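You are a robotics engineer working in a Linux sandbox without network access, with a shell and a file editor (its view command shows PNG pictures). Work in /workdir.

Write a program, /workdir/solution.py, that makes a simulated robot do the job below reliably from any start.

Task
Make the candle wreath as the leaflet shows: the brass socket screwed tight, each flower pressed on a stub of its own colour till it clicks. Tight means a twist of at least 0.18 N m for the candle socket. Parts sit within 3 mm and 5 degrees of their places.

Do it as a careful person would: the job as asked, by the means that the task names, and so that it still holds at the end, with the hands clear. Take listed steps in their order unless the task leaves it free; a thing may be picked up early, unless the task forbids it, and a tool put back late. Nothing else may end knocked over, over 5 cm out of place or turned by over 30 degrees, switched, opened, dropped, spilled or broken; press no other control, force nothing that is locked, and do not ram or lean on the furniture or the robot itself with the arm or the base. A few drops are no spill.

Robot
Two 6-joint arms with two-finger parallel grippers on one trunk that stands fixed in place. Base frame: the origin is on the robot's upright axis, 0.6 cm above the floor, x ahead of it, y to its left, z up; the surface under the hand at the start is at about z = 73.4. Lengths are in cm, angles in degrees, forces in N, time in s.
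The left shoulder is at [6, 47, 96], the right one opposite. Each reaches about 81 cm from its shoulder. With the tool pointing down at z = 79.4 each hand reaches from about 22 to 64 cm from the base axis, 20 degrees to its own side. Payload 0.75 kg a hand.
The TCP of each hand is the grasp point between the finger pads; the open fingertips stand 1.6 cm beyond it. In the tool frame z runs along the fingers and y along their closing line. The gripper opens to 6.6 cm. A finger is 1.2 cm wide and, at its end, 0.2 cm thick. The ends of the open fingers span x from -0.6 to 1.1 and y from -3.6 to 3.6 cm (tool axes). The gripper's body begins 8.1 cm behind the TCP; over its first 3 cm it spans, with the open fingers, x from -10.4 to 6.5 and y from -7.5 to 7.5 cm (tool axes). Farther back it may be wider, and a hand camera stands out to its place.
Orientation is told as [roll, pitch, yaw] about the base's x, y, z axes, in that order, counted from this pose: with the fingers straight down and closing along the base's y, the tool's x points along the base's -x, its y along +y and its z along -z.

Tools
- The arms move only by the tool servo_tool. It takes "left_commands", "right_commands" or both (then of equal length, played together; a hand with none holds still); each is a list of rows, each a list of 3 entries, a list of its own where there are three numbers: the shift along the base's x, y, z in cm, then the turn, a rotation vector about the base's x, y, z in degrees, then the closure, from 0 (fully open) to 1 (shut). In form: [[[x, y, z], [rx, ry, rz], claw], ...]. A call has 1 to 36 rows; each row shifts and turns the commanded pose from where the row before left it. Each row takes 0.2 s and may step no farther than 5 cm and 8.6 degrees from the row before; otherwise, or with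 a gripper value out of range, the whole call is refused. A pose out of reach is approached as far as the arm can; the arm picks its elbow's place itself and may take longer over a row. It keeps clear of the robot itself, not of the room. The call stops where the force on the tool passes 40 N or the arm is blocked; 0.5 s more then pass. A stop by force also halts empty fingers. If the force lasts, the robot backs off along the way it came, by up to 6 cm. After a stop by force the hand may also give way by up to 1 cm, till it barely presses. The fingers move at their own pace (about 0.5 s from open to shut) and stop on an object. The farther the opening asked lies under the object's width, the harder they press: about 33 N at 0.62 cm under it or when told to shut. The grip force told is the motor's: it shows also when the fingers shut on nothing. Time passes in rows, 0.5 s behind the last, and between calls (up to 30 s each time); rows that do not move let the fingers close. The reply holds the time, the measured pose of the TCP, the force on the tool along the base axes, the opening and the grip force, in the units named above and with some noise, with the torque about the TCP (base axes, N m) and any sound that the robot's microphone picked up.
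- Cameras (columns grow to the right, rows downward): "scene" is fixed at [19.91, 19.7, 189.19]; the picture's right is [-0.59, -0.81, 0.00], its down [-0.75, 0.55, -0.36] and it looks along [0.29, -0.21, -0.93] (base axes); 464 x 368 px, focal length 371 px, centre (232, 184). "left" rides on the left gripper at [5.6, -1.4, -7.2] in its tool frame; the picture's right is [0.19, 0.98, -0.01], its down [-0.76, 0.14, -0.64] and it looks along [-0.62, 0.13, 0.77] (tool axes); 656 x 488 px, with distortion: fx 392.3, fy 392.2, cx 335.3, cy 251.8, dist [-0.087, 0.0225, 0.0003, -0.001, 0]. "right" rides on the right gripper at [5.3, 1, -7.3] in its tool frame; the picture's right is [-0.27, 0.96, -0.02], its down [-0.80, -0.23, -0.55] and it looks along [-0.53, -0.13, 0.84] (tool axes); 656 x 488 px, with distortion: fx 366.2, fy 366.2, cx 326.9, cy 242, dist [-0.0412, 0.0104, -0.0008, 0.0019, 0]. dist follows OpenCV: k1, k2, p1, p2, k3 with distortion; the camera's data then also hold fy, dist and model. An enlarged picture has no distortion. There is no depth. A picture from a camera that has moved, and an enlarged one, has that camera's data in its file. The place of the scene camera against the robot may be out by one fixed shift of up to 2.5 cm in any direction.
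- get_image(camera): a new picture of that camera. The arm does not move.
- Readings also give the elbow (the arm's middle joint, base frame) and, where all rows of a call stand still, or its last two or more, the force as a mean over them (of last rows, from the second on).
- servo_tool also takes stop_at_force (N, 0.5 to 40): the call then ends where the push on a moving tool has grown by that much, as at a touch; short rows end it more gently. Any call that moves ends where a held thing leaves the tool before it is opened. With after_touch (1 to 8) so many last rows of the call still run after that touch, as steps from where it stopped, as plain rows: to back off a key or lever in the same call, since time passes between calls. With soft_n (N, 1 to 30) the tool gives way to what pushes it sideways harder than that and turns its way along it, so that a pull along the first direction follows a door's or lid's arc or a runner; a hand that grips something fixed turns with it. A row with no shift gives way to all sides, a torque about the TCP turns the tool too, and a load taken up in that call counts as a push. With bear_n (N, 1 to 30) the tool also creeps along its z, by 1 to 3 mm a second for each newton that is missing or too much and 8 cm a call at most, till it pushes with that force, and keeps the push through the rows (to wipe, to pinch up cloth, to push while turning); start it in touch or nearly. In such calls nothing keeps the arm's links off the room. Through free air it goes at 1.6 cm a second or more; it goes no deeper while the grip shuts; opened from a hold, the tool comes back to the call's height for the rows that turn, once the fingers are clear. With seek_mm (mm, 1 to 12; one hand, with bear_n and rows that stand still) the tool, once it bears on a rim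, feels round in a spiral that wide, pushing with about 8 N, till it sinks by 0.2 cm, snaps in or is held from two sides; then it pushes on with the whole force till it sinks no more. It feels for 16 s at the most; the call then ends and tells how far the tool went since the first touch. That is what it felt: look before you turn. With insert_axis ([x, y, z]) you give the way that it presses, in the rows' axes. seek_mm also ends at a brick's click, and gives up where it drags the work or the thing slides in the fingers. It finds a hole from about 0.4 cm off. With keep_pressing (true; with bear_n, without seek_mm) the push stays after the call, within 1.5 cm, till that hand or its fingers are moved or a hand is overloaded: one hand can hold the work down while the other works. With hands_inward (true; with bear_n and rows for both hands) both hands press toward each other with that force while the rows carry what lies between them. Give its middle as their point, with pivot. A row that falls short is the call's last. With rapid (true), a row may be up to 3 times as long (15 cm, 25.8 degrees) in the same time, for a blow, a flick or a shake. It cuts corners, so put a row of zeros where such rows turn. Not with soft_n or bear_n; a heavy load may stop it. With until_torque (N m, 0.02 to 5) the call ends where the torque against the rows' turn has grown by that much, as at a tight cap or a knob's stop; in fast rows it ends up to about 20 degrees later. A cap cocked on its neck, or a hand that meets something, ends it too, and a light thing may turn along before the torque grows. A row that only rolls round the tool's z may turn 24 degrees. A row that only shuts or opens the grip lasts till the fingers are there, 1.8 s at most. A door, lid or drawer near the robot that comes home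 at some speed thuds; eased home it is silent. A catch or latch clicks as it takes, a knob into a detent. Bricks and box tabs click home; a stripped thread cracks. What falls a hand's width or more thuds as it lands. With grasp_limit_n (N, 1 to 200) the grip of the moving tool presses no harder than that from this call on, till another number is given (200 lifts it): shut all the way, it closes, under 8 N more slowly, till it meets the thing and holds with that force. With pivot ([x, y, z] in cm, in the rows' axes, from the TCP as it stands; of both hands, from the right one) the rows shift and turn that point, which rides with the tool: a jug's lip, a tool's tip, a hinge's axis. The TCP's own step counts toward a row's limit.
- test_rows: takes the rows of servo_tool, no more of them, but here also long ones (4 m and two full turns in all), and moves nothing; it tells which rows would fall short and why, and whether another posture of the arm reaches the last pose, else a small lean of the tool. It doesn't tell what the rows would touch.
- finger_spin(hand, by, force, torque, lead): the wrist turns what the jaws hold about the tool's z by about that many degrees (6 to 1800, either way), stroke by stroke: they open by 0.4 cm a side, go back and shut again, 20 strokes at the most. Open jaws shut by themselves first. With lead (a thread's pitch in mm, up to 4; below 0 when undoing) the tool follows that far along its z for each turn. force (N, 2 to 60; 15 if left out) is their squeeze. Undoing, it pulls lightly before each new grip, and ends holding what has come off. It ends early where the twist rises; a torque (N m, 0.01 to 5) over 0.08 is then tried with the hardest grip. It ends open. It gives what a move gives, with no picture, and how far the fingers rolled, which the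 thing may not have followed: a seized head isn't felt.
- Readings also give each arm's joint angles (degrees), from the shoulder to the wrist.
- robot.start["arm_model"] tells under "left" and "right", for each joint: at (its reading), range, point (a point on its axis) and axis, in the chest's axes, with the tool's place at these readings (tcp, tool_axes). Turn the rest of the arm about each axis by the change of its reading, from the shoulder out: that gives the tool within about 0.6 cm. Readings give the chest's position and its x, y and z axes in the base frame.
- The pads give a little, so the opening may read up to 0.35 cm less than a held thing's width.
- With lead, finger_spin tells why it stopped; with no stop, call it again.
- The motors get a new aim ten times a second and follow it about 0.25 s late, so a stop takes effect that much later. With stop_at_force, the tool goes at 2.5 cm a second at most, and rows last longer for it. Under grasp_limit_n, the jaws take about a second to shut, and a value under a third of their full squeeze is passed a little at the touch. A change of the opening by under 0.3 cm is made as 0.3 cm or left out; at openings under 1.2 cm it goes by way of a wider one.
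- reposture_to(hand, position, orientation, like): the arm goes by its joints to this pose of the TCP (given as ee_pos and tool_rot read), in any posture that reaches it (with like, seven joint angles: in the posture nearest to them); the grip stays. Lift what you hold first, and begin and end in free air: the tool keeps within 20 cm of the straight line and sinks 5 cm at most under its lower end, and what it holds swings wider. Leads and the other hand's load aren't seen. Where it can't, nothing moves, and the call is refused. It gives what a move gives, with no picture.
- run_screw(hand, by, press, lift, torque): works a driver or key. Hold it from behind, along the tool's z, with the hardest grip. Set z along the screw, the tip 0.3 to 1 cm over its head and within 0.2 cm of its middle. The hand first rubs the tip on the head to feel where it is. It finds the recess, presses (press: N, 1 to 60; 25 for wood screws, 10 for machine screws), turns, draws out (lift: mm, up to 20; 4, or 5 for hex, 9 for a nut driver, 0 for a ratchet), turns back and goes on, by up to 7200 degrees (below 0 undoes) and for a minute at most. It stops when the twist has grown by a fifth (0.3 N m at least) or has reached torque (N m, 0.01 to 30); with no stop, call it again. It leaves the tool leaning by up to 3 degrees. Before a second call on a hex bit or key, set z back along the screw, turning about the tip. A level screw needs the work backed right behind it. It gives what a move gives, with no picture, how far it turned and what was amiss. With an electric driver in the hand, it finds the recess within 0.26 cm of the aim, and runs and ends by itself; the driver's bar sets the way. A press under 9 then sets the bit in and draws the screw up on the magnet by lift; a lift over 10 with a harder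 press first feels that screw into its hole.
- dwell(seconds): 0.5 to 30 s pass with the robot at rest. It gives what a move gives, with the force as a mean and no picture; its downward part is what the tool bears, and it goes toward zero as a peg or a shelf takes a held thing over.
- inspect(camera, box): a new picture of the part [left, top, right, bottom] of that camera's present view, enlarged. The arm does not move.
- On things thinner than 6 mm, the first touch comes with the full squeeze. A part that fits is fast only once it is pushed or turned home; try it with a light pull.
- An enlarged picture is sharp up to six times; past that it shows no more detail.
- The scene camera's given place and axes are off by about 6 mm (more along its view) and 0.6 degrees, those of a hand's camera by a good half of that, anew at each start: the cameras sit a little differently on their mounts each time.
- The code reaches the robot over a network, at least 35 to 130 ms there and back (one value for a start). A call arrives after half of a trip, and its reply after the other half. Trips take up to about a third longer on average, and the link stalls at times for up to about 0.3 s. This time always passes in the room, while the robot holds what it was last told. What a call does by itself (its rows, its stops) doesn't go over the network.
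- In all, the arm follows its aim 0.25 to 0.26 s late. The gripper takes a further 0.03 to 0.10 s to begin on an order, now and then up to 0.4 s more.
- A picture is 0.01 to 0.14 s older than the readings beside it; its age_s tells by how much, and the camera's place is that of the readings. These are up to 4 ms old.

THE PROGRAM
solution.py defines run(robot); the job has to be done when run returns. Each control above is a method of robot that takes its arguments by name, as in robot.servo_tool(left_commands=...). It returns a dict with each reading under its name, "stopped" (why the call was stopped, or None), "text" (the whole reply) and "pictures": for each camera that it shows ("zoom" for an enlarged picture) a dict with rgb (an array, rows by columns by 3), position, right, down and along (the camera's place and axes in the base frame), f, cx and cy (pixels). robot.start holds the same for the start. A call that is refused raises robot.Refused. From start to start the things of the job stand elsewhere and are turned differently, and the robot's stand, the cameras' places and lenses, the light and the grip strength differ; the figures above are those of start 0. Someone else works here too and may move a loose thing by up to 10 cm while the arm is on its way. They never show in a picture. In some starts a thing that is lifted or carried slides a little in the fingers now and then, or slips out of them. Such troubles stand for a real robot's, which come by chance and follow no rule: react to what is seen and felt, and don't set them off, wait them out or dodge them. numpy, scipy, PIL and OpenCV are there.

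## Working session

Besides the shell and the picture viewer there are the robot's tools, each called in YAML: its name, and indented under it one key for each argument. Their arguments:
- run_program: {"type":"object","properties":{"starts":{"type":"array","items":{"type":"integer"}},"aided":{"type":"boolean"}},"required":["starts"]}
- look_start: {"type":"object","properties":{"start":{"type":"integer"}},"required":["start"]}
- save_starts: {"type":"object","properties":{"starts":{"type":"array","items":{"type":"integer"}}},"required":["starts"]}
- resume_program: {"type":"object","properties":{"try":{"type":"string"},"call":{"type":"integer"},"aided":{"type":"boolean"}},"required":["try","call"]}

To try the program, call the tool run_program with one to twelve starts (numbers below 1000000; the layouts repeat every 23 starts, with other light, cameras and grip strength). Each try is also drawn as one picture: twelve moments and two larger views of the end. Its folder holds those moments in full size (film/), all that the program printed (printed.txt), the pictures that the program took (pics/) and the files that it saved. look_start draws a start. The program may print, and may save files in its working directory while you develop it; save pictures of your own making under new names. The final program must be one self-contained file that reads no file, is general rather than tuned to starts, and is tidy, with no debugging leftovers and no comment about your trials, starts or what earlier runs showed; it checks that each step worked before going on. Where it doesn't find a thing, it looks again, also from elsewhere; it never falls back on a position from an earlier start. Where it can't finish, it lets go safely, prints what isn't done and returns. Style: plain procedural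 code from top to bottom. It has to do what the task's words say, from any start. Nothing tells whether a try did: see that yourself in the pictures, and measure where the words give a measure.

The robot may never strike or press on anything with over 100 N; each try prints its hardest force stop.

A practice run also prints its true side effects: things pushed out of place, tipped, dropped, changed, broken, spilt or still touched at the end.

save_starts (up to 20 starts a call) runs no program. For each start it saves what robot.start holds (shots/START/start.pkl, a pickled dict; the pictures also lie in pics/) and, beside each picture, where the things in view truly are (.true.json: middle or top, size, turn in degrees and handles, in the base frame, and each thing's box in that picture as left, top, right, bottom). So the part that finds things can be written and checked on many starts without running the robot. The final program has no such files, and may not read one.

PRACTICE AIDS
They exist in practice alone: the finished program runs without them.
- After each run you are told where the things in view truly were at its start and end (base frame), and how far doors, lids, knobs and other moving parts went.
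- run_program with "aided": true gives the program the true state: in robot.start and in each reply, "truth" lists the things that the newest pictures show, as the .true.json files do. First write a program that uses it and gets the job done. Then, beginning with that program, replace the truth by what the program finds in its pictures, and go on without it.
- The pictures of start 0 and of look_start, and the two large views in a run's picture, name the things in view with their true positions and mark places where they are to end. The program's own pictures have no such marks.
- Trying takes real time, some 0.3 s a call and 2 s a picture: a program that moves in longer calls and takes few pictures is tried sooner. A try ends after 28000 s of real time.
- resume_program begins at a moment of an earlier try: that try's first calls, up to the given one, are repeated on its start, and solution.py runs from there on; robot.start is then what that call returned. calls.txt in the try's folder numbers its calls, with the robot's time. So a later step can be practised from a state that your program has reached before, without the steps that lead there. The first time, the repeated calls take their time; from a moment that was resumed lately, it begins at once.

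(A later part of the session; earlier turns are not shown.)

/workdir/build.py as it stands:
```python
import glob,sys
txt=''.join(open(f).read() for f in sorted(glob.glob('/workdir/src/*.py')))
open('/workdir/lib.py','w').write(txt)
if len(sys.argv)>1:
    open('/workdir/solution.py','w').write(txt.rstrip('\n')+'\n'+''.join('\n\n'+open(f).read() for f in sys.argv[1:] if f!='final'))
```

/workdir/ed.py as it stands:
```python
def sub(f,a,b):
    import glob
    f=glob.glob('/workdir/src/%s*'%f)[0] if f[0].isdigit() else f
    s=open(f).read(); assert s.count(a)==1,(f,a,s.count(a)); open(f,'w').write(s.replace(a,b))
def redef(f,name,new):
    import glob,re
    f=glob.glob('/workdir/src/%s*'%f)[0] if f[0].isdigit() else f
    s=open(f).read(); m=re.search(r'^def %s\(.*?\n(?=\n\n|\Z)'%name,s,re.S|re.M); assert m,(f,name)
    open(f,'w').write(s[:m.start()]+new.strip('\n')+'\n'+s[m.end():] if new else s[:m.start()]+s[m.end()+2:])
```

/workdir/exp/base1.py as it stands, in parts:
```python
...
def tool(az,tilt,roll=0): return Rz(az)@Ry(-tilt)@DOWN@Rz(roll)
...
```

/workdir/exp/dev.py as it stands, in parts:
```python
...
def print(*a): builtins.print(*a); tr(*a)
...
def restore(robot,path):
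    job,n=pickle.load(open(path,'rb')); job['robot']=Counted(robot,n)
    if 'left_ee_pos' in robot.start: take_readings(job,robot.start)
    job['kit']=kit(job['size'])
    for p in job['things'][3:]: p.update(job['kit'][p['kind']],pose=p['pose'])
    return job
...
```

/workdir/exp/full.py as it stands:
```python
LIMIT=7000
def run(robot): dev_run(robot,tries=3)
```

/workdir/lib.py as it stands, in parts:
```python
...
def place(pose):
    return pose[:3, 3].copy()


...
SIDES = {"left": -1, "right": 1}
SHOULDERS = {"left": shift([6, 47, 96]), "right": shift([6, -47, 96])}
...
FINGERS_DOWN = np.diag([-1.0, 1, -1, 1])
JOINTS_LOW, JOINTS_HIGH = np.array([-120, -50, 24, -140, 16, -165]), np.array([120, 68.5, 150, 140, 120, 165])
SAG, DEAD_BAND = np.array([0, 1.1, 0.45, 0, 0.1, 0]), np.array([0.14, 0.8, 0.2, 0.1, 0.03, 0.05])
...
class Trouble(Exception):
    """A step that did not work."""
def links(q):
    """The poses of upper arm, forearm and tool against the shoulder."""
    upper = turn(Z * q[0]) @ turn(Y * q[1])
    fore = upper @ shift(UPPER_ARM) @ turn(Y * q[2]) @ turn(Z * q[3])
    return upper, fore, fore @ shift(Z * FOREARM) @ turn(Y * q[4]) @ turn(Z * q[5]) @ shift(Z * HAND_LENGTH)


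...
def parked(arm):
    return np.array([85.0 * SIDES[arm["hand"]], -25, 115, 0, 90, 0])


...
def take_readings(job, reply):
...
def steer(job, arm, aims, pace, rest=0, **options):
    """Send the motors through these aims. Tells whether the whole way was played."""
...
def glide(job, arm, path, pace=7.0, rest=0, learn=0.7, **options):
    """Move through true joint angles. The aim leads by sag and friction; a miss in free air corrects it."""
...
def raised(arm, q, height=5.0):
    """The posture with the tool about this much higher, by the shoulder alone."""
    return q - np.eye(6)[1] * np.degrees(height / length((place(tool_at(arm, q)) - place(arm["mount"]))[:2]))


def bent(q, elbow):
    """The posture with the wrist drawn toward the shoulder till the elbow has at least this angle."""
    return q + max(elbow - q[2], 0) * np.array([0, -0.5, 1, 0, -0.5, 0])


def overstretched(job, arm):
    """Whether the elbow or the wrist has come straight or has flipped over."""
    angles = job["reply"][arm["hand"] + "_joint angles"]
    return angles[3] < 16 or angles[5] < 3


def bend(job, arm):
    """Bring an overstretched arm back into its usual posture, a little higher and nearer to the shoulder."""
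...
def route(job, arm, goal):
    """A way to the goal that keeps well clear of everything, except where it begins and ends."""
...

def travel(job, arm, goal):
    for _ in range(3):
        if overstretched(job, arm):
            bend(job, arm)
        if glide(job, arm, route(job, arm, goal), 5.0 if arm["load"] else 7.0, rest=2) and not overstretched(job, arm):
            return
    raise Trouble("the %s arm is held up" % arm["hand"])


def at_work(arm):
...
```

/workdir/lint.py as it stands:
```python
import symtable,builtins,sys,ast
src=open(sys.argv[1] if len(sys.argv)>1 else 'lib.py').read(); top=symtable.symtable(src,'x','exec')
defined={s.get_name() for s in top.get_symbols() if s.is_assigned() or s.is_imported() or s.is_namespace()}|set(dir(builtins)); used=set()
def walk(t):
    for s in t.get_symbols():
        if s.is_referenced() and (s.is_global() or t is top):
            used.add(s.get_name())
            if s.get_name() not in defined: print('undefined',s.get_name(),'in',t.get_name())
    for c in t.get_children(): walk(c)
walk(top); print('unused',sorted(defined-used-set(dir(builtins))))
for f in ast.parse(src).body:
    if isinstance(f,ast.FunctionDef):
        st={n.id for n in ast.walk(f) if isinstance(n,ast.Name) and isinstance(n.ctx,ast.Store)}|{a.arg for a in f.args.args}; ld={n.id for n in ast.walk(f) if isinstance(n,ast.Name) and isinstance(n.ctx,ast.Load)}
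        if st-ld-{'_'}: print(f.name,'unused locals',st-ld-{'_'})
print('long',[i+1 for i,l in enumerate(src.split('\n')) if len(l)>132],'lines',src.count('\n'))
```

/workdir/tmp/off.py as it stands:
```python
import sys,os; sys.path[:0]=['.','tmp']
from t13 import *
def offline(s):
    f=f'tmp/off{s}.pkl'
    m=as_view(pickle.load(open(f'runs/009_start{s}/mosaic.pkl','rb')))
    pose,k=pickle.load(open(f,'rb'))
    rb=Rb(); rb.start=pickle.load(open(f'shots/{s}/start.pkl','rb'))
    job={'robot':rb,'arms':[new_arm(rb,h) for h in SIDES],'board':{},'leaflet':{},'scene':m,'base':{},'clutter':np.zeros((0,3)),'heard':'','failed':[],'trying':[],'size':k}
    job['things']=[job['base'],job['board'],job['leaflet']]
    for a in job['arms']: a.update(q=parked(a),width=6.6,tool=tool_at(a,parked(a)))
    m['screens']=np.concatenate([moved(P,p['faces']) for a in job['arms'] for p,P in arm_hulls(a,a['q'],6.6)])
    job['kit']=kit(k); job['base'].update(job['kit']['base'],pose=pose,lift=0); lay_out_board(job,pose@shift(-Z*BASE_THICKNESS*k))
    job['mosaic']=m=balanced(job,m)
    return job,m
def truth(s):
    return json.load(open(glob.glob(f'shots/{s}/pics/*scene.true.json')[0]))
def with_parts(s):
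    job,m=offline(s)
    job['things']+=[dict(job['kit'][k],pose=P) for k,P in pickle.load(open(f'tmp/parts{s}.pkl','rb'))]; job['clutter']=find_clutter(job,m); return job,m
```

resume_program:
  try: "027_start34"
  call: 622

```text
start 34: the program ran to its end; ended at 1031 s after 5 calls; force stops 0; side effects: none; picture: runs/033_start34/film.png
truly, at the start (base frame, cm): leafy arc middle [74.5, 37.6, 75.7], turned 102.0 degrees; leafy arc middle [63.2, 23.8, 76.7], turned 42.0 degrees; leafy arc middle [69.1, -11.3, 76.7], turned 109.0 degrees; leafy arc middle [74.0, -31.7, 76.7], turned -124.0 degrees; brass drip ring middle [31.9, 38.4, 75.3], turned -138.0 degrees; battery candle middle [42.3, -10.3, 78.4], turned -165.0 degrees; clear chimney middle [49.0, -19.0, 80.6], turned -111.0 degrees; purple bow middle [56.2, 44.8, 76.3], turned 159.0 degrees; pink silk flower middle [51.7, 50.4, 76.2], turned 95.0 degrees; yellow silk flower middle [40.7, 1.4, 76.2], turned -56.0 degrees; pink silk flower middle [42.9, 44.3, 77.2], turned -124.0 degrees; yellow silk flower middle [51.1, -28.1, 77.2], turned -162.0 degrees; pink silk flower middle [61.3, -11.7, 77.2], turned -61.0 degrees; yellow silk flower middle [42.2, 32.3, 77.2], turned -8.0 degrees; pink silk flower middle [57.8, 53.2, 76.2], turned 180.0 degrees; yellow silk flower middle [58.5, -38.6, 76.2], turned 117.0 degrees
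truly, at the end (base frame, cm): leafy arc middle [45.5, 15.4, 78.2], turned 49.0 degrees; leafy arc middle [54.8, 16.1, 78.2], turned -41.0 degrees; leafy arc middle [46.2, 6.0, 78.2], turned 139.0 degrees; leafy arc middle [55.5, 6.7, 78.2], turned -129.0 degrees; brass drip ring middle [50.5, 11.1, 77.8], turned -73.0 degrees; battery candle middle [42.3, -10.3, 78.4], turned -165.0 degrees; clear chimney middle [49.0, -19.0, 80.6], turned -110.0 degrees; purple bow middle [56.1, 44.8, 76.3], turned 159.0 degrees; pink silk flower middle [53.8, 4.5, 80.8], turned -5.0 degrees; yellow silk flower middle [40.7, 1.4, 76.2], turned -56.0 degrees; pink silk flower middle [42.8, 44.3, 77.2], turned -123.0 degrees; yellow silk flower middle [51.1, -28.1, 77.2], turned -162.0 degrees; pink silk flower middle [33.4, -27.9, 76.2], turned -152.0 degrees; yellow silk flower middle [42.2, 32.3, 77.2], turned -8.0 degrees; pink silk flower middle [57.1, 14.4, 80.8], turned 107.0 degrees; yellow silk flower middle [58.5, -38.6, 76.2], turned 117.0 degrees
start [83.5, 41.8, 0.0, 1.6, 4.8, 127.1, 0.8] [ 25.5  66.1  32.   59.9  76.4 -52.4] [-0.3, -5.3, -6.8] stopped in row 30 (right hand): the arm was blocked; the commanded pose is now the measured one
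bend [83.5, 39.7, 0.0, 1.9, 4.8, 126.7, 1.5] [83.5  5.4 65.   4.3 95.3 -0.1] [0.6, 6.2, 8.0] None
[array([ 85., -25., 115.,   0.,  90.,   0.])]
g [83.7, 39.6, 0.0, 1.8, 4.7, 126.8, 1.5] [ 84.   14.4  44.3   3.7 109.7   0.4] [-0.5, -5.2, -10.3] None
g [83.7, 39.6, 0.0, 1.8, 4.7, 126.8, 1.5] [ 84.4   0.6  67.9   3.  102.5   0.2] [-0.5, -4.9, -10.5] None
g [83.7, 39.6, 0.0, 1.8, 4.9, 126.8, 1.5] [ 83.7  28.9  20.7   4.4 117.    0.6] [0.6, 1.7, 1.5] stopped in row 6 (right hand): the arm was blocked; the commanded pose is now the measured one
g [83.7, 39.6, 0.0, 1.8, 4.9, 126.8, 1.5] [ 83.7  28.9  20.7   4.4 117.    0.6] [-0.2, 2.1, 1.6] None
```

```bash
cd /workdir && ls runs/033_start34/film; python3 -c "
from PIL import Image
im=Image.open('runs/033_start34/film.png'); print(im.size)"
```

```text
00_1012s.png
01_1012s.png
02_1012s.png
03_1012s.png
04_1012s.png
05_1012s.png
06_1031s.png
07_1031s.png
08_1031s.png
09_1031s.png
10_1031s.png
11_1031s.png
(1280, 1000)
```

View /workdir/runs/033_start34/film.png

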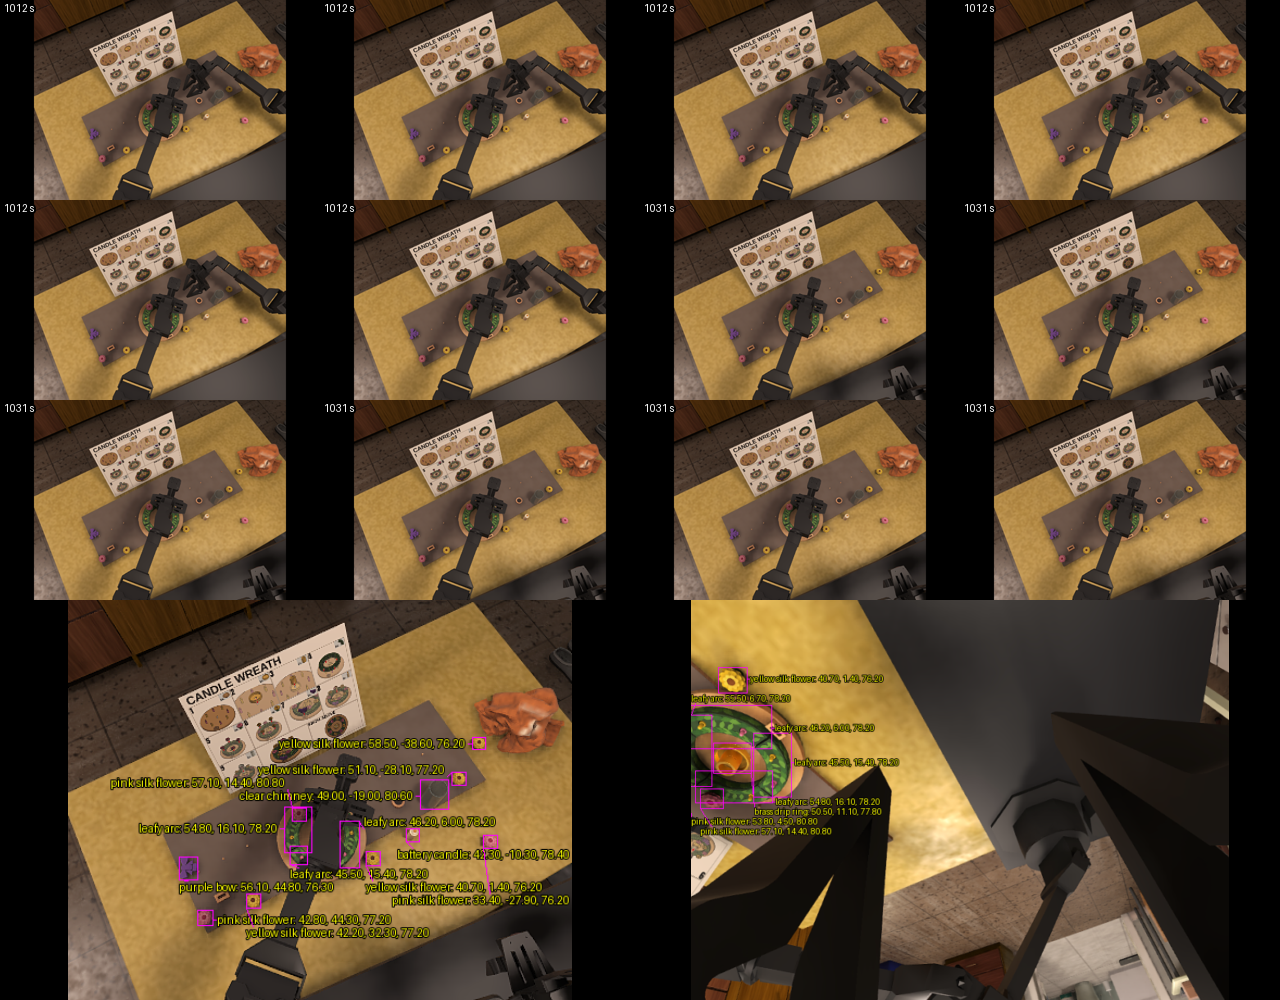

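```bash
cd /workdir && cat > exp/r2.py <<'E'
LIMIT=5000
def run(robot):
    job=restore(robot,'/workdir/runs/027_start34/s8.pkl'); a=job['arms'][1]
    def st(l): print(l,job['reply']['t'],job['reply']['right_joint angles'],a['aim'].round(1),job['reply']['right_contact_force'],job['reply'].get('stopped'))
    def rep(q):
        q=np.array(q,float); tool=SHOULDERS['right']@links(q)[2]
        o=Rotation.from_matrix((tool@FINGERS_DOWN)[:3,:3]).as_euler('xyz',degrees=True)
        r=robot.reposture_to(hand='right',position=place(tool).tolist(),orientation=o.tolist(),like=np.insert(q,2,0).tolist()); take_readings(job,r); a['aim']=q; st('rep'); print([k for k in r if not k.startswith(('left','right'))])
    st('start')
    bend(job,a); st('bend'); print(job['reply']['text'][-300:])
    rep([83.5,5,65,4,95,0])
    glide(job,a,[a['q']+[0,-5,10,0,0,0]],7.0,rest=2,learn=0); st('g')
    rep([85,-25,115,0,90,0])
    glide(job,a,[a['q']+[0,5,-10,0,0,0]],7.0,rest=2,learn=0); st('g')
E
python3 build.py exp/dev.py exp/r2.py
```

```text
(no output)
```

resume_program:
  try: "027_start34"
  call: 622

```text
start 34: the program ran to its end; ended at 1030 s after 5 calls; force stops 0; side effects: none; picture: runs/034_start34/film.png
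truly, at the start (base frame, cm): leafy arc middle [74.5, 37.6, 75.7], turned 102.0 degrees; leafy arc middle [63.2, 23.8, 76.7], turned 42.0 degrees; leafy arc middle [69.1, -11.3, 76.7], turned 109.0 degrees; leafy arc middle [74.0, -31.7, 76.7], turned -124.0 degrees; brass drip ring middle [31.9, 38.4, 75.3], turned -138.0 degrees; battery candle middle [42.3, -10.3, 78.4], turned -165.0 degrees; clear chimney middle [49.0, -19.0, 80.6], turned -111.0 degrees; purple bow middle [56.2, 44.8, 76.3], turned 159.0 degrees; pink silk flower middle [51.7, 50.4, 76.2], turned 95.0 degrees; yellow silk flower middle [40.7, 1.4, 76.2], turned -56.0 degrees; pink silk flower middle [42.9, 44.3, 77.2], turned -124.0 degrees; yellow silk flower middle [51.1, -28.1, 77.2], turned -162.0 degrees; pink silk flower middle [61.3, -11.7, 77.2], turned -61.0 degrees; yellow silk flower middle [42.2, 32.3, 77.2], turned -8.0 degrees; pink silk flower middle [57.8, 53.2, 76.2], turned 180.0 degrees; yellow silk flower middle [58.5, -38.6, 76.2], turned 117.0 degrees
truly, at the end (base frame, cm): leafy arc middle [45.5, 15.4, 78.2], turned 49.0 degrees; leafy arc middle [54.8, 16.1, 78.2], turned -41.0 degrees; leafy arc middle [46.2, 6.0, 78.2], turned 139.0 degrees; leafy arc middle [55.5, 6.7, 78.2], turned -129.0 degrees; brass drip ring middle [50.5, 11.1, 77.8], turned -73.0 degrees; battery candle middle [42.3, -10.3, 78.4], turned -165.0 degrees; clear chimney middle [49.0, -19.0, 80.6], turned -110.0 degrees; purple bow middle [56.1, 44.8, 76.3], turned 159.0 degrees; pink silk flower middle [53.8, 4.5, 80.8], turned -5.0 degrees; yellow silk flower middle [40.7, 1.4, 76.2], turned -56.0 degrees; pink silk flower middle [42.8, 44.3, 77.2], turned -123.0 degrees; yellow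 silk flower middle [51.1, -28.1, 77.2], turned -162.0 degrees; pink silk flower middle [33.4, -27.9, 76.2], turned -152.0 degrees; yellow silk flower middle [42.2, 32.3, 77.2], turned -8.0 degrees; pink silk flower middle [57.1, 14.4, 80.8], turned 107.0 degrees; yellow silk flower middle [58.5, -38.6, 76.2], turned 117.0 degrees
start 1020.0 [83.5, 41.8, 0.0, 1.6, 4.8, 127.1, 0.8] [ 25.5  66.1  32.   59.9  76.4 -52.4] [-0.3, -5.3, -6.8] stopped in row 30 (right hand): the arm was blocked; the commanded pose is now the measured one
bend 1022.5 [83.5, 39.6, 0.0, 1.9, 5.2, 126.7, 1.9] [83.5  5.4 65.   4.3 95.3 -0.1] [0.5, 5.8, 6.8] None
 6.8]
right_moment: [0.18, -0.07, -0.04]
right_gripper_width: 5.4
right_finger_force: 0.1
right_joint angles: [83.5, 39.6, 0.0, 1.9, 5.2, 126.7, 1.9]
right_elbow: [8.7, -23.4, 115.29]
chest position: [-0.01, -0.0, 95.99]
chest axes: [[1.0, 0.0, 0.0], [0.0, 1.0, 0.0], [0.0, 0.0, 1.0]]
stops so far: 1
rep 1023.3 [83.5, 39.6, 0.0, 1.9, 5.2, 126.7, 1.9] [83.5  5.  65.   4.  95.   0. ] [0.1, 5.2, 7.0] None
['stopped', 'text', 't', 'chest position', 'chest axes', 'stops so far', 'pictures']
g 1026.1 [83.5, 25.1, 0.0, 30.3, 5.0, 117.4, 1.2] [ 83.4  23.3  30.5   4.7 117.1   1. ] [-0.3, -4.6, -5.0] None
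rep 1028.6 [84.9, -24.2, 0.0, 115.0, 0.2, 90.0, 0.0] [ 85. -25. 115.   0.  90.   0.] [0.9, 4.6, 3.5] None
['stopped', 'text', 't', 'chest position', 'chest axes', 'stops so far', 'pictures']
g 1030.3 [84.4, -19.4, 0.0, 105.3, 0.3, 89.9, -0.5] [ 84.6 -19.6 104.5   0.3  89.8  -0.1] [-0.2, -4.5, -3.5] None
```

```bash
cd /workdir && cat > exp/r2.py <<'E'
LIMIT=5000
def run(robot):
    job=restore(robot,'/workdir/runs/027_start34/s8.pkl'); a=job['arms'][1]
    def st(l): print(l,job['reply']['t'],job['reply']['right_joint angles'],a['aim'].round(1),(job['reply'].get('stopped') or '')[:20])
    a['aim']=a['read']-SAG; q0=a['aim'].copy()
    for e in (25,28,31,34,37,40,45):
        steer(job,a,[bent(q0,e)],2,2); st('e%d'%e)
E
python3 build.py exp/dev.py exp/r2.py
```

```text
(no output)
```

resume_program:
  try: "027_start34"
  call: 622

```text
start 34: the program ran to its end; ended at 1030 s after 7 calls; force stops 0; side effects: none; picture: runs/035_start34/film.png
truly, at the start (base frame, cm): leafy arc middle [74.5, 37.6, 75.7], turned 102.0 degrees; leafy arc middle [63.2, 23.8, 76.7], turned 42.0 degrees; leafy arc middle [69.1, -11.3, 76.7], turned 109.0 degrees; leafy arc middle [74.0, -31.7, 76.7], turned -124.0 degrees; brass drip ring middle [31.9, 38.4, 75.3], turned -138.0 degrees; battery candle middle [42.3, -10.3, 78.4], turned -165.0 degrees; clear chimney middle [49.0, -19.0, 80.6], turned -111.0 degrees; purple bow middle [56.2, 44.8, 76.3], turned 159.0 degrees; pink silk flower middle [51.7, 50.4, 76.2], turned 95.0 degrees; yellow silk flower middle [40.7, 1.4, 76.2], turned -56.0 degrees; pink silk flower middle [42.9, 44.3, 77.2], turned -124.0 degrees; yellow silk flower middle [51.1, -28.1, 77.2], turned -162.0 degrees; pink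 silk flower middle [61.3, -11.7, 77.2], turned -61.0 degrees; yellow silk flower middle [42.2, 32.3, 77.2], turned -8.0 degrees; pink silk flower middle [57.8, 53.2, 76.2], turned 180.0 degrees; yellow silk flower middle [58.5, -38.6, 76.2], turned 117.0 degrees
truly, at the end (base frame, cm): leafy arc middle [45.5, 15.4, 78.2], turned 49.0 degrees; leafy arc middle [54.8, 16.1, 78.2], turned -41.0 degrees; leafy arc middle [46.2, 6.0, 78.2], turned 139.0 degrees; leafy arc middle [55.5, 6.7, 78.2], turned -129.0 degrees; brass drip ring middle [50.5, 11.1, 77.8], turned -73.0 degrees; battery candle middle [42.3, -10.3, 78.4], turned -165.0 degrees; clear chimney middle [49.0, -19.0, 80.6], turned -110.0 degrees; purple bow middle [56.1, 44.8, 76.3], turned 159.0 degrees; pink silk flower middle [53.8, 4.5, 80.8], turned -5.0 degrees; yellow silk flower middle [40.7, 1.4, 76.2], turned -56.0 degrees; pink silk flower middle [42.8, 44.3, 77.2], turned -123.0 degrees; yellow silk flower middle [51.1, -28.1, 77.2], turned -162.0 degrees; pink silk flower middle [33.4, -27.9, 76.2], turned -152.0 degrees; yellow silk flower middle [42.2, 32.3, 77.2], turned -8.0 degrees; pink silk flower middle [57.1, 14.4, 80.8], turned 107.0 degrees; yellow silk flower middle [58.5, -38.6, 76.2], turned 117.0 degrees
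e25 1022.0 [83.5, 41.8, 0.0, 1.9, 4.8, 126.9, 0.8] [ 83.5  28.8  25.    4.3 115.   -0.1] 
e28 1023.5 [83.5, 41.8, 0.0, 1.9, 4.8, 126.9, 0.8] [ 83.5  27.3  28.    4.3 113.5  -0.1] 
e31 1025.1 [83.5, 41.8, 0.0, 1.9, 4.8, 126.9, 0.8] [ 83.5  25.8  31.    4.3 112.   -0.1] 
e34 1026.5 [83.5, 41.8, 0.0, 1.9, 4.8, 126.9, 0.8] [ 83.5  24.3  34.    4.3 110.5  -0.1] 
e37 1028.0 [83.5, 41.8, 0.0, 1.9, 4.8, 126.9, 0.8] [ 83.5  22.8  37.    4.3 109.   -0.1] 
e40 1029.4 [83.5, 41.8, 0.0, 1.9, 4.8, 126.9, 0.8] [ 83.5  21.3  40.    4.3 107.5  -0.1] 
e45 1030.2 [83.5, 41.8, 0.0, 1.9, 4.8, 126.9, 0.8] [ 83.5  31.1  20.8   4.3 117.   -0.1]
```

```bash
cd /workdir && cat > exp/r2.py <<'E'
LIMIT=5000
def run(robot):
    job=restore(robot,'/workdir/runs/027_start34/s8.pkl'); a=job['arms'][1]
    def st(l): print(l,job['reply']['t'],np.round(job['reply']['right_joint angles'])[[0,1,3,5]],(job['reply'].get('stopped') or '')[:20])
    def rep(q,like=True):
        q=np.array(q,float); tool=SHOULDERS['right']@links(q)[2]
        o=Rotation.from_matrix((tool@FINGERS_DOWN)[:3,:3]).as_euler('xyz',degrees=True)
        try: r=robot.reposture_to(hand='right',position=place(tool).tolist(),orientation=o.tolist(),**({'like':np.insert(q,2,0).tolist()} if like else {})); take_readings(job,r); a['aim']=q; st('rep %s'%q[[0,1,2,4]])
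        except robot.Refused as e: print(e)
    for q in ([85,-25,115,0,90,0],[60,30,3,0,60,0],[60,0,65,0,50,0],[60,30,3,0,110,0],[60,0,65,0,80,0],[60,30,2,0,126,0],[60,0,65,0,95,0],[60,30,2,0,126,0],[60,10,45,0,105,0],[85,-25,115,0,90,0]): rep(q)
E
python3 build.py exp/dev.py exp/r2.py
```

```text
(no output)
```

resume_program:
  try: "027_start34"
  call: 622

```text
start 34: the program ran to its end; ended at 1040 s after 10 calls; force stops 0; side effects: none; picture: runs/036_start34/film.png
truly, at the start (base frame, cm): leafy arc middle [74.5, 37.6, 75.7], turned 102.0 degrees; leafy arc middle [63.2, 23.8, 76.7], turned 42.0 degrees; leafy arc middle [69.1, -11.3, 76.7], turned 109.0 degrees; leafy arc middle [74.0, -31.7, 76.7], turned -124.0 degrees; brass drip ring middle [31.9, 38.4, 75.3], turned -138.0 degrees; battery candle middle [42.3, -10.3, 78.4], turned -165.0 degrees; clear chimney middle [49.0, -19.0, 80.6], turned -111.0 degrees; purple bow middle [56.2, 44.8, 76.3], turned 159.0 degrees; pink silk flower middle [51.7, 50.4, 76.2], turned 95.0 degrees; yellow silk flower middle [40.7, 1.4, 76.2], turned -56.0 degrees; pink silk flower middle [42.9, 44.3, 77.2], turned -124.0 degrees; yellow silk flower middle [51.1, -28.1, 77.2], turned -162.0 degrees; pink silk flower middle [61.3, -11.7, 77.2], turned -61.0 degrees; yellow silk flower middle [42.2, 32.3, 77.2], turned -8.0 degrees; pink silk flower middle [57.8, 53.2, 76.2], turned 180.0 degrees; yellow silk flower middle [58.5, -38.6, 76.2], turned 117.0 degrees
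truly, at the end (base frame, cm): leafy arc middle [45.5, 15.4, 78.2], turned 49.0 degrees; leafy arc middle [54.8, 16.1, 78.2], turned -41.0 degrees; leafy arc middle [46.2, 6.0, 78.2], turned 139.0 degrees; leafy arc middle [55.5, 6.7, 78.2], turned -129.0 degrees; battery candle middle [42.3, -10.3, 78.4], turned -165.0 degrees; clear chimney middle [49.0, -19.0, 80.6], turned -110.0 degrees; purple bow middle [56.1, 44.8, 76.3], turned 159.0 degrees; pink silk flower middle [53.8, 4.5, 80.8], turned -5.0 degrees; yellow silk flower middle [40.7, 1.4, 76.2], turned -56.0 degrees; pink silk flower middle [42.8, 44.3, 77.2], turned -123.0 degrees; yellow silk flower middle [51.1, -28.1, 77.2], turned -162.0 degrees; pink silk flower middle [33.4, -27.9, 76.2], turned -152.0 degrees; yellow silk flower middle [42.2, 32.3, 77.2], turned -8.0 degrees; pink silk flower middle [57.1, 14.4, 80.8], turned 107.0 degrees; yellow silk flower middle [58.5, -38.6, 76.2], turned 117.0 degrees; wreath base middle [50.5, 11.1, 78.0], turned -85.0 degrees
rep [ 85. -25. 115.  90.] 1023.5 [ 85. -24. 115.  90.] 
rep [60. 30.  3. 60.] 1026.3 [60. 22. 22. 51.] 
rep [60.  0. 65. 50.] 1028.1 [60.  2. 65. 50.] 
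rep [ 60.  30.   3. 110.] 1029.9 [ 60.  22.  20. 102.] 
rep [60.  0. 65. 80.] 1031.6 [60.  2. 65. 81.] 
rep [ 60.  30.   2. 126.] 1033.3 [ 60.  21.  22. 116.] 
rep [60.  0. 65. 95.] 1035.1 [60.  2. 65. 96.] 
rep [ 60.  30.   2. 126.] 1036.8 [ 60.  21.  22. 117.] 
rep [ 60.  10.  45. 105.] 1038.1 [ 60.  12.  45. 105.] 
rep [ 85. -25. 115.  90.] 1040.3 [ 85. -24. 115.  90.]
```

```bash
cd /workdir && cat > tmp/e.py <<'E'
from ed import *
redef('40','bend','''def reposture(job, arm, q):
    """Go to these readings by the joints, which also works from an overstretched posture."""
    hand, tool = arm["hand"], SHOULDERS[arm["hand"]] @ links(q)[2]
    orientation = Rotation.from_matrix((tool @ FINGERS_DOWN)[:3, :3]).as_euler("xyz", degrees=True)
    like = np.insert(q * np.where([1, 0, 0, 1, 0, 1], SIDES[hand], 1), 2, 0)
    take_readings(job, job["robot"].reposture_to(hand=hand, position=place(tool).tolist(),
                                                 orientation=orientation.tolist(), like=like.tolist()))
    arm["aim"] = q
''')
redef('45','travel','''def travel(job, arm, goal):
    for _ in range(3):
        for q in (np.clip(bent(raised(arm, arm["read"]), 65), JOINTS_LOW + 10, JOINTS_HIGH - 10), parked(arm)):
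            if overstretched(job, arm):
                reposture(job, arm, q)
        if glide(job, arm, route(job, arm, goal), 5.0 if arm["load"] else 7.0, rest=2) and not overstretched(job, arm):
            return
    raise Trouble("the %s arm is held up" % arm["hand"])
''')
E
PYTHONPATH=. python3 tmp/e.py && python3 build.py && python3 lint.py; nproc; cd tmp && for s in 11 10 2 1; do (timeout 550 python3 t29.py $s > o$s.txt 2>&1 &) ; done; sleep 200; cat o11.txt o10.txt | cut -c1-200; grep -c TROUBLE o2.txt o1.txt; tail -1 o2.txt o1.txt
```

```text
unused ['run']
long [] lines 2065
2
Traceback (most recent call last):
  File "/workdir/tmp/t29.py", line 23, in <module>
    job,m=with_parts(s); pick,put=fake(job); T0=time.time()
          ~~~~~~~~~~^^^
  File "/workdir/tmp/off.py", line 18, in with_parts
    job,m=offline(s)
          ~~~~~~~^^^
  File "/workdir/tmp/off.py", line 5, in offline
    m=as_view(pickle.load(open(f'runs/009_start{s}/mosaic.pkl','rb')))
                          ~~~~^^^^^^^^^^^^^^^^^^^^^^^^^^^^^^^^^^^^^^
FileNotFoundError: [Errno 2] No such file or directory: 'runs/009_start11/mosaic.pkl'
Traceback (most recent call last):
  File "/workdir/tmp/t29.py", line 23, in <module>
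    job,m=with_parts(s); pick,put=fake(job); T0=time.time()
          ~~~~~~~~~~^^^
  File "/workdir/tmp/off.py", line 18, in with_parts
    job,m=offline(s)
          ~~~~~~~^^^
  File "/workdir/tmp/off.py", line 5, in offline
    m=as_view(pickle.load(open(f'runs/009_start{s}/mosaic.pkl','rb')))
                          ~~~~^^^^^^^^^^^^^^^^^^^^^^^^^^^^^^^^^^^^^^
FileNotFoundError: [Errno 2] No such file or directory: 'runs/009_start10/mosaic.pkl'
o2.txt:0
o1.txt:0tail: option used in invalid context -- 1
```

```bash
cd /workdir && cat src/62_finding.py src/65_watching.py
```

```text
# ---------------------------------------------------------------- finding the loose parts
# A hue is red against green, green against blue and lightness, on a log scale and measured from the board's grey.

HUES = {"brass": ([0.15, 0.78, 0.1], [0.19, 0.4, 1.1]), "foot": ([0.15, 0.78, 0.1], [0.19, 0.4, 1.1]),
        "green": ([-0.42, 0.4, -0.4], [0.17, 0.3, 0.8]), "pink": ([0.36, -0.25, 0.3], [0.15, 0.15, 0.6]),
        "yellow": ([0.05, 0.8, 0.25], [0.11, 0.33, 0.55]), "purple": ([0.3, -0.7, -0.1], [0.15, 0.27, 0.7]),
        "cream": ([0.03, 0.14, 0.4], [0.1, 0.15, 0.5]), "glass": ([-0.13, 0.04, 0.1], [0.13, 0.26, 0.6])}
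CLEARLY_SEEN = 0.54


def hue_at(view, points):
    rgb = sample(view["rgb"], project(view, points))
    return np.log(rgb + np.float32(8)) @ np.float32([[1, 0, 1 / 3], [-1, 1, 1 / 3], [0, -1, 1 / 3]]) - view.get("grey", 0)


def balanced(job, view):
    """The view with the hue that the board has in it."""
    points = moved(job["board"]["pose"], grid(np.arange(-12, 13), np.arange(-38, 39)))
    points = points[in_picture(view, project(view, points)) & (ground(job, points) < points[:, 2] + 0.5)]
    points = points[~hidden(place(view["pose"]), points, view["screens"])]
    return dict(view, grey=np.median(hue_at(view, points), axis=0) if len(points) > 60 else job["mosaic"]["grey"])


def likeness(view, points, paint):
    """How much the picture looks like this paint at these points, from 0 to 1."""
    usual, spread = np.float32(HUES[paint])
    return np.exp(-0.5 * ((hue_at(view, points) - usual) ** 2 @ spread ** -2))


def match(view, solid, pose, shifts):
    """How well a solid's outline and paint agree with a picture, for each of these shifts."""
    eye = moved(inverse(pose), place(view["pose"]))
    names = np.array(PAINTS)[solid["paint"]]
    i = np.flatnonzero(((unit(eye - solid["skin"]) * solid["normal"]).sum(1) > 0.2) & (names != "other"))
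    i = i[::len(i) // 50 + 1]
    i = i[~hidden(eye, solid["skin"][i], solid["faces"])]
    points = moved(pose, solid["skin"][i])[:, None] + shifts
    colour = sum(likeness(view, points[names[i] == name], name).sum(0) for name in set(names[i])) / max(len(i), 1)
    return sweep(view, solid, pose, shifts) * np.minimum(colour / 0.6, 1)


def rub_out(view, things):
    """Take what these things cover out of a close-up."""
    covered = np.zeros(view["rgb"].shape[:2], np.uint8)
    for thing in things:
        pixels = project(view, moved(thing["pose"], thing["solid"]["faces"]))
        for corners in pixels[np.abs(pixels).max((1, 2)) < 1e4]:
            cv2.fillConvexPoly(covered, corners.round().astype(np.int32), 1)
    near = cv2.dilate(covered, np.ones((3, 3), np.uint8))
    return dict(view, rgb=view["rgb"] * (1 - covered)[..., None], ways=view["ways"] * (1 - near)[..., None])


def candidates(view, spots, model, count):
    """The likeliest resting poses for one kind of part, each with whether it lies on its usual face."""
    paint = max(HUES, key=lambda name: np.sum(model["solid"]["paint"] == PAINTS.index(name)))
    spots = spots[likeness(view, patch(1.4, 0.7)[:, None] + spots + Z * 1.5, paint).mean(0) > 0.12]
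    tiles, found = spots[:, :2] // 9, []
    for tile in np.unique(tiles, axis=0):
        here = spots[np.all(tiles == tile, axis=1)]
        for pose, face in resting_poses(model, 10 if model["radius"] > 5 else 15):
            scores = match(view, model["solid"], shift(here.mean(0)) @ pose, here - here.mean(0))
            for _ in range(3):
                found.append((scores.max(), shift(here[scores.argmax()]) @ pose, face == 0))
                scores[length(here - here[scores.argmax()]) < 2.5] = 0
    chosen = []
    for score, pose, usual in sorted(found, key=lambda each: -each[0]):
        alike = [each for each, _ in chosen if length(middle_of(model, pose) - middle_of(model, each)) < 3]
        if score > 0.1 and len(chosen) < count and all(abs(each[2, 2] - pose[2, 2]) > 0.1 for each in alike):
            chosen.append((pose, usual))
    return chosen


def overlap(one, two):
    def within(a, b):
        planes = b["hull"]["planes"] @ inverse(b["pose"]) @ a["pose"]
        return np.mean((a["solid"]["skin"] @ planes[:, :3].T + planes[:, 3]).max(1) < 0)
    return within(one, two) + within(two, one) > 0.25


def loose_parts(job):
    return [thing for thing in job["things"][3:] if "seat" not in thing]


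def fitted_parts(job):
    return [thing for thing in job["things"] if "seat" in thing]


def missing(job, kind):
    return (4 if kind == "arc" or "flower" in kind else 1) - sum(thing["kind"] == kind for thing in job["things"])


def grounded(job, solid, pose, view):
    """The pose, shifted along the line of sight till the solid just touches the ground."""
    ray = moved(pose, solid["skin"]).mean(0) - place(view["pose"])
    points = moved(pose, solid["edge"])
    return shift(-ray / ray[2] * np.percentile(points[:, 2] - ground(job, points, 0.6), 2)) @ pose


def find_parts(job, view):
    """Add the missing parts that a view shows to the things in the room."""
    spots = grid(np.arange(*AREA_X, 0.35), np.arange(*AREA_Y, 0.35))
    spots[:, 2] = ground(job, spots)
    spots = spots[in_picture(view, project(view, spots))]
    coarse, fine = (rub_out(close_up(view, spots, 6, detail), job["things"][1:]) for detail in (6, 10))
    busy = sample(cv2.GaussianBlur(length(coarse["ways"]) ** 2, (0, 0), 1.5 * coarse["per_cm"]), project(coarse, spots + Z * 1.5))
    rated = []
    for model in (model for kind, model in job["kit"].items() if missing(job, kind)):
        likely = spots[busy > (0.06 if model["kind"] == "chimney" else 0.22)]
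        for pose, usual in candidates(coarse, likely, model, 3 * missing(job, model["kind"]) + 6):
            for tilt in (0, 8) if model["kind"] in ("arc", "ring", "bow") else (0,):
                found = fit(model["solid"], pose, [view], [0.5, 0.5, 0, tilt, tilt, 6], shift(middle_of(model, pose)), 0.5)[0]
                found = grounded(job, model["solid"], found, view)
                score = match(fine, model["solid"], found, np.zeros((1, 3)))[0]
                if score > (0.5 if model["kind"] in ("ring", "socket", "candle", "chimney") else 0.36):
                    rated.append(dict(model, pose=found, score=score + 0.08 * usual - 0.006 * tilt))
    for part in sorted(rated, key=lambda each: -each["score"]):
        if missing(job, part["kind"]) and not any(overlap(part, each) for each in loose_parts(job)):
            job["things"].append(part)


def find_clutter(job, view):
    """Points on a mound over whatever else covers the table."""
    spots = grid(np.arange(*AREA_X), np.arange(AREA_Y[0] - 12, AREA_Y[1] + 12)).reshape(AREA_X[1] - AREA_X[0], -1, 3)
    spots[..., 2] = ground(job, spots)
    view = rub_out(close_up(view, spots.reshape(-1, 3), 1, 2), job["things"])
    hue = hue_at(view, spots)
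    table = (spots[..., 2] == spots[..., 2].min()) & (hue[..., 2] > -2)
    strange = table & (length((hue - np.median(hue[table], axis=0)) * [1, 0.6, 0]) > 0.12)
    depth = ndimage.distance_transform_edt(ndimage.binary_fill_holes(ndimage.binary_opening(strange, iterations=2)))
    return (spots + Z * np.minimum(depth, 6)[..., None])[depth > 0]


def forget_doubtful(job):
    """Strike the loose parts that are not seen clearly from the things in the room, and tell their places."""
    places = [middle_of(part) for part in loose_parts(job) if part["score"] < CLEARLY_SEEN]
    job["things"] = [thing for thing in job["things"] if "seat" in thing or thing.get("score", 1) >= CLEARLY_SEEN]
    return places


def look_around(job, places):
    """Seek the missing parts with the hands' cameras, first at these places and then all over the table."""
    for target in [*places, *(grid([38, 62], [-48, -24, 0, 24, 48]) + Z * job["board"]["pose"][2, 3])]:
        if not any(missing(job, kind) for kind in job["kit"]):
            return
        arm = nearest_arm(job, target)
        park(job, other(job, arm))
        postures, ways = viewpoints(arm, target, (36,))
        tree = obstacles(job, arm)
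        order = np.argsort(ways[:, 2] + length(postures[:, 3::2]) / 400)
        for q in [q for q in postures[order[:30]] if clearance(job, arm, q, tree) >= 3][:1]:
            travel(job, arm, q)
            find_parts(job, balanced(job, look(job, arm)))


def survey(job, mosaic, unsettled=None):
    """Find the base, the loose parts that are no longer where they were, and what else is in the way."""
    base = job["base"]
    job["mosaic"] = mosaic = balanced(job, mosaic)
    middle = find_disc(mosaic, [job["size"]], place(base["pose"]))[0]
    solid = assembly(job, job["kit"].keys() - {"chimney"})[0]
    put_base(job, find_turn(solid, standing(middle, heading(base["pose"][:3, 0])), [mosaic]))
    for part in loose_parts(job):
        near = close_up(mosaic, moved(part["pose"], part["solid"]["skin"]), 1, 10)
        part["score"] = 0 if part is unsettled else match(near, part["solid"], part["pose"], patch(0.3, 0.06)).max()
    forget_doubtful(job)
    find_parts(job, mosaic)
    look_around(job, forget_doubtful(job))
    job["clutter"] = find_clutter(job, mosaic)


# ---------------------------------------------------------------- watching the work


def among(job, view, *things):
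    """The view, with everything else that may hide these things."""
    others = [moved(each["pose"], each["solid"]["faces"]) for each in job["things"]
              if not any(each is thing for thing in things) and each["kind"] != "chimney"]
    return dict(view, screens=np.concatenate([view["screens"]] + others))


def refit(job, part, views, spread, frame=None, reach=0.5):
    """Refine a part's pose on these views and tell how clearly each of them shows it."""
    clear = [among(job, view, part) for view in views]
    pose = fit(part["solid"], part["pose"], clear, spread, frame, reach)[0]
    if len(part["likes"]) > 2:
        pose = pose @ turn(-Z * turn_vector(inverse(part["pose"]) @ pose)[2])
    part["pose"] = pose
    return np.array([shown(view, part["solid"], pose) for view in clear])


def guess(job, part, views, about, turns, shifts):
    """Turn and shift a part in all these ways and keep the one that the views show best; small ones are likelier."""
    skin = moved(part["pose"], part["solid"]["skin"])
    near = [close_up(among(job, view, part), skin, 3, 9) for view in views]
    poses = [turn(each, about) @ part["pose"] for each in turns]
    scores = np.array([np.mean([sweep(view, part["solid"], pose, shifts) for view in near], axis=0) for pose in poses])
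    scores -= length(np.array(turns))[:, None] / 250 + length(shifts) / 15
    i, j = np.unravel_index(scores.argmax(), scores.shape)
    if length(turns[i]) > 0 or length(shifts[j]) > 0.45:
        part["pose"] = shift(shifts[j]) @ poses[i]


def take_post(job, arm, points, spare=None):
    """Bring a hand's camera where it sees these points from the side and across the other hand's view."""
    target, mate = points.mean(0), other(job, arm)
    postures, ways = viewpoints(arm, target, (19, 24, 30, 38))
    theirs = unit((target - place(mate["tool"] @ mate["eye"])) * [1, 1, 0])
    screens = np.concatenate([moved(pose, piece["faces"]) for piece, pose in arm_hulls(mate, mate["q"], mate["width"])])
    screens = among(job, {"screens": screens}, spare)["screens"]
    cost = (3 * (unit(ways * [1, 1, 0]) @ theirs) ** 2 + 6 * (ways[:, 2] + 0.45) ** 2 + np.linspace(0, 1.2, len(ways))
            + (postures[:, 3] / 150) ** 2 + (postures[:, 5] / 150) ** 2)
    tree, found = obstacles(job, arm), []
    for i in np.argsort(cost):
        if len(found) < 60 and clearance(job, arm, postures[i], tree) >= 2.9:
            found.append((cost[i] + 5 * hidden(place(tool_at(arm, postures[i]) @ arm["eye"]), points, screens).mean(), i))
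    for _, i in sorted(found)[:3]:
        try:
            return travel(job, arm, postures[i])
        except Trouble:
            continue
    raise Trouble("the %s hand finds no place to look from" % arm["hand"])


def put_base(job, pose):
    job["base"]["pose"] = pose
    for part in fitted_parts(job):
        if not any(part is arm["load"] for arm in job["arms"]):
            part["pose"] = pose @ part["seat"]


def assembly(job, kinds):
    """The base with its finished parts of these kinds as one solid, and the things that make it up."""
    parts = [part for part in fitted_parts(job) if part["kind"] in kinds and "finished" in part]
    return joined([job["base"]["solid"]] + [posed(part["solid"], part["seat"]) for part in parts]), [job["base"], *parts]


def watch(job, middle, radius, turned=False):
    """The hands nearby look at a place on the base. The base is measured anew and each camera is placed against it."""
    views = [look(job, arm, middle, radius) for arm in job["arms"] if at_work(arm)]
    solid, things = assembly(job, ("ring", "socket", "arc"))
    clear = [among(job, view, *things) for view in views]
    pose = find_turn(solid, job["base"]["pose"], clear, 0.04) if turned else job["base"]["pose"]
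    poses = [fit(solid, pose, clear, [0.4, 0.4, 0, 0, 0, 1.5], shift(middle), reach, 15)[0] for reach in (0.2, 0.8)]
    scores = np.array([[shown(view, solid, pose) for view in clear] for pose in poses])
    best = scores.sum(1).argmax()
    if scores[best].max() < 1.5 * SHOWN:
        raise Trouble("the base is not where it was")
    put_base(job, poses[best])
    solid, things = assembly(job, ("ring", "socket"))
    seen = [fit(solid, poses[best], [among(job, view, *things)], [0.1] * 3 + [0.3] * 3, shift(middle), 0.2)[0] for view in views]
    return [dict(view, pose=poses[best] @ inverse(each) @ view["pose"]) for view, each in zip(views, seen)]
```

```bash
cd /workdir && for s in 11 10; do (PYTHONPATH=.:tmp timeout 550 python3 tmp/t29.py $s > tmp/o$s.txt 2>&1 &) ; done; sleep 5; while pgrep -f t29.py >/dev/null; do sleep 5; done; cat tmp/o11.txt tmp/o10.txt | cut -c1-220
```

```text
Traceback (most recent call last):
  File "/workdir/tmp/t29.py", line 2, in <module>
    from off import *
  File "/workdir/tmp/off.py", line 2, in <module>
    from t13 import *
  File "/workdir/tmp/t13.py", line 2, in <module>
    from tools import *; import lib as L; from lib import *
    ^^^^^^^^^^^^^^^^^^^
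  File "/workdir/tools.py", line 15, in <module>
    import json,cv2
ModuleNotFoundError: No module named 'cv2'
Traceback (most recent call last):
  File "/workdir/tmp/t29.py", line 2, in <module>
    from off import *
  File "/workdir/tmp/off.py", line 2, in <module>
    from t13 import *
  File "/workdir/tmp/t13.py", line 2, in <module>
    from tools import *; import lib as L; from lib import *
    ^^^^^^^^^^^^^^^^^^^
  File "/workdir/tools.py", line 15, in <module>
    import json,cv2
ModuleNotFoundError: No module named 'cv2'
```

```bash
cd /workdir && for s in 11 10; do timeout 550 python3 tmp/t29.py $s > tmp/o$s.txt 2>&1 & done; wait; cat tmp/o11.txt tmp/o10.txt | cut -c1-220
```

```text
== layout 11 size 0.94 [60.408  6.288 76.3  ] [array([-12.6,   9.2]), array([-12.6,   9.2])] far 52.4
  slide L[66 24][e43 l30 o2.0]>ar[e110 l30 o5.4]  L[59  6][e48 l15 o2.0]>ba[e103 l15 o5.0]  
   ring   L[34 39][e127 l8 o1.1]>ri[e59 l7 o0.7]  3s
   socket L[60 33][e58 l0 o2.0]>so[e71 l0 o2.0]  0s
   arc    L[27 26][e129 l0 o2.0]>ar[e75 l0 o2.0]  1s
   arc    R[ 77 -33][e36 l30 o2.0]>ar[e83 l30 o5.4]  L[27  4][e61 l15 o2.0]>ar[e43 l15 o2.0]  1s
  slide L[47 15][e94 l0 o2.0]>ba[e72 l0 o5.0]  
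   arc    DRAG[l43 b-42 5.6] DRAG[l28 b-82 6.0] DRAG[l26 b-82 6.0] DRAG[l25 b-2 6.0] L[68 53][e40 l15 o2.0]>ar[e73 l15 o2.0]  5s
   arc    DRAG[l56 b2 3.0] R[ 64 -12][e47 l30 o2.0]>pi[e118 l30 o5.6]  DRAG[l48 b22 6.0] DRAG[l27 b62 6.0] R[ 67 -22][e44 l38 o2.0]>ar[e93 l38 o5.4]  L[30 -6][e50 l8 o2.0]>ar[e51 l8 o2.0]  4s
   pink f L[61 54][e83 l23 o2.0]>pi[e60 l23 o2.0]  1s
   pink f L[55 51][e97 l23 o2.0]>pi[e41 l23 o2.0]  0s
   pink f L[46 45][e113 l23 o2.0]>pi[e94 l23 o2.0]  1s
   pink f R[ 33 -28][e118 l30 o2.0]>pi[e43 l30 o2.0]  0s
   yellow L[43  1][e61 l30 o2.0]>ye[e55 l30 o2.0]  1s
   yellow L[45 33][e112 l23 o2.0]>ye[e82 l23 o2.0]  1s
   yellow R[ 61 -40][e82 l30 o2.0]>ye[e43 l30 o2.0]  0s
   yellow R[ 53 -29][e61 l45 o2.0]>ye[e42 l45 o2.0]  0s
  slide L[52 11][e78 l7 o2.0]>ba[e51 l7 o5.0]  
   bow    L[59 46][e44 l30 o0.9]>bo[e55 l60 o6.6]  L[31  0][e77 l8 o2.0]>bo[e52 l8 o1.3]  1s
   candle L[ 44 -11][e38 l30 o2.0]>ca[e58 l30 o2.0]  0s
   chimne R[ 51 -19][e67 l0 o1.9]>ch[e82 l0 o6.6]  L[27 -3][e91 l30 o1.9]>ch[e57 l30 o1.9]  1s
total 21
== layout 10 size 0.98 [55.918  9.276 76.3  ] [array([-7. ,  4.1]), array([-7. ,  4.1])] far 54.5
  slide L[55  9][e62 l0 o2.0]>ba[e90 l0 o5.1]  
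   ring   L[50 46][e97 l0 o0.9]>ri[e61 l0 o0.9]  2s
   socket L[47 50][e105 l0 o2.0]>so[e62 l0 o2.0]  0s
   arc    L[65 31][e51 l15 o2.0]>ar[e82 l15 o2.0]  1s
   arc    L[70 55][e55 l28 o2.0]>ar[e42 l15 o2.0]  1s
   arc    R[ 67 -32][e44 l15 o2.0]>ar[e90 l15 o5.5]  L[29 -1][e67 l0 o2.0]>ar[e90 l0 o2.0]  0s
   arc    DRAG[l38 b2 6.0] R[ 62 -12][e42 l38 o2.0]>ar[e81 l38 o5.5]  L[29 -1][e66 l0 o2.0]>ar[e62 l0 o2.0]  2s
   pink f L[73 44][e53 l30 o2.0]>pi[e81 l30 o2.0]  1s
   pink f L[39 25][e114 l22 o2.0]>pi[e65 l22 o2.0]  0s
   pink f L[37 47][e129 l23 o2.0]>pi[e103 l22 o2.0]  1s
   pink f R[ 49 -24][e97 l30 o2.0]>pi[e49 l30 o2.0]  0s
   yellow L[57 26][e83 l23 o2.0]>ye[e63 l22 o2.0]  2s
   yellow R[ 51 -37][e91 l0 o2.0]>ye[e95 l0 o5.8]  L[ 31 -10][e63 l22 o2.0]>ye[e91 l23 o2.0]  2s
   yellow R[ 57 -24][e86 l30 o2.0]>ye[e54 l30 o2.0]  0s
   yellow R[ 41 -26][e80 l45 o2.0]>ye[e46 l45 o2.0]  0s
  slide L[48 13][e90 l0 o2.0]>ba[e70 l0 o5.1]  
   bow    L[38 33][e120 l0 o2.0]>bo[e70 l0 o2.0]  0s
   candle L[ 40 -10][e42 l22 o2.0]>ca[e69 l22 o2.0]  0s
   chimne R[ 35 -21][e81 l30 o1.7]>ch[e46 l60 o1.7]  0s
total 13
```

```bash
cd /workdir && cp -r src tmp/src_037 && python3 build.py exp/dev.py exp/trace.py exp/full.py
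```

```text
(no output)
```

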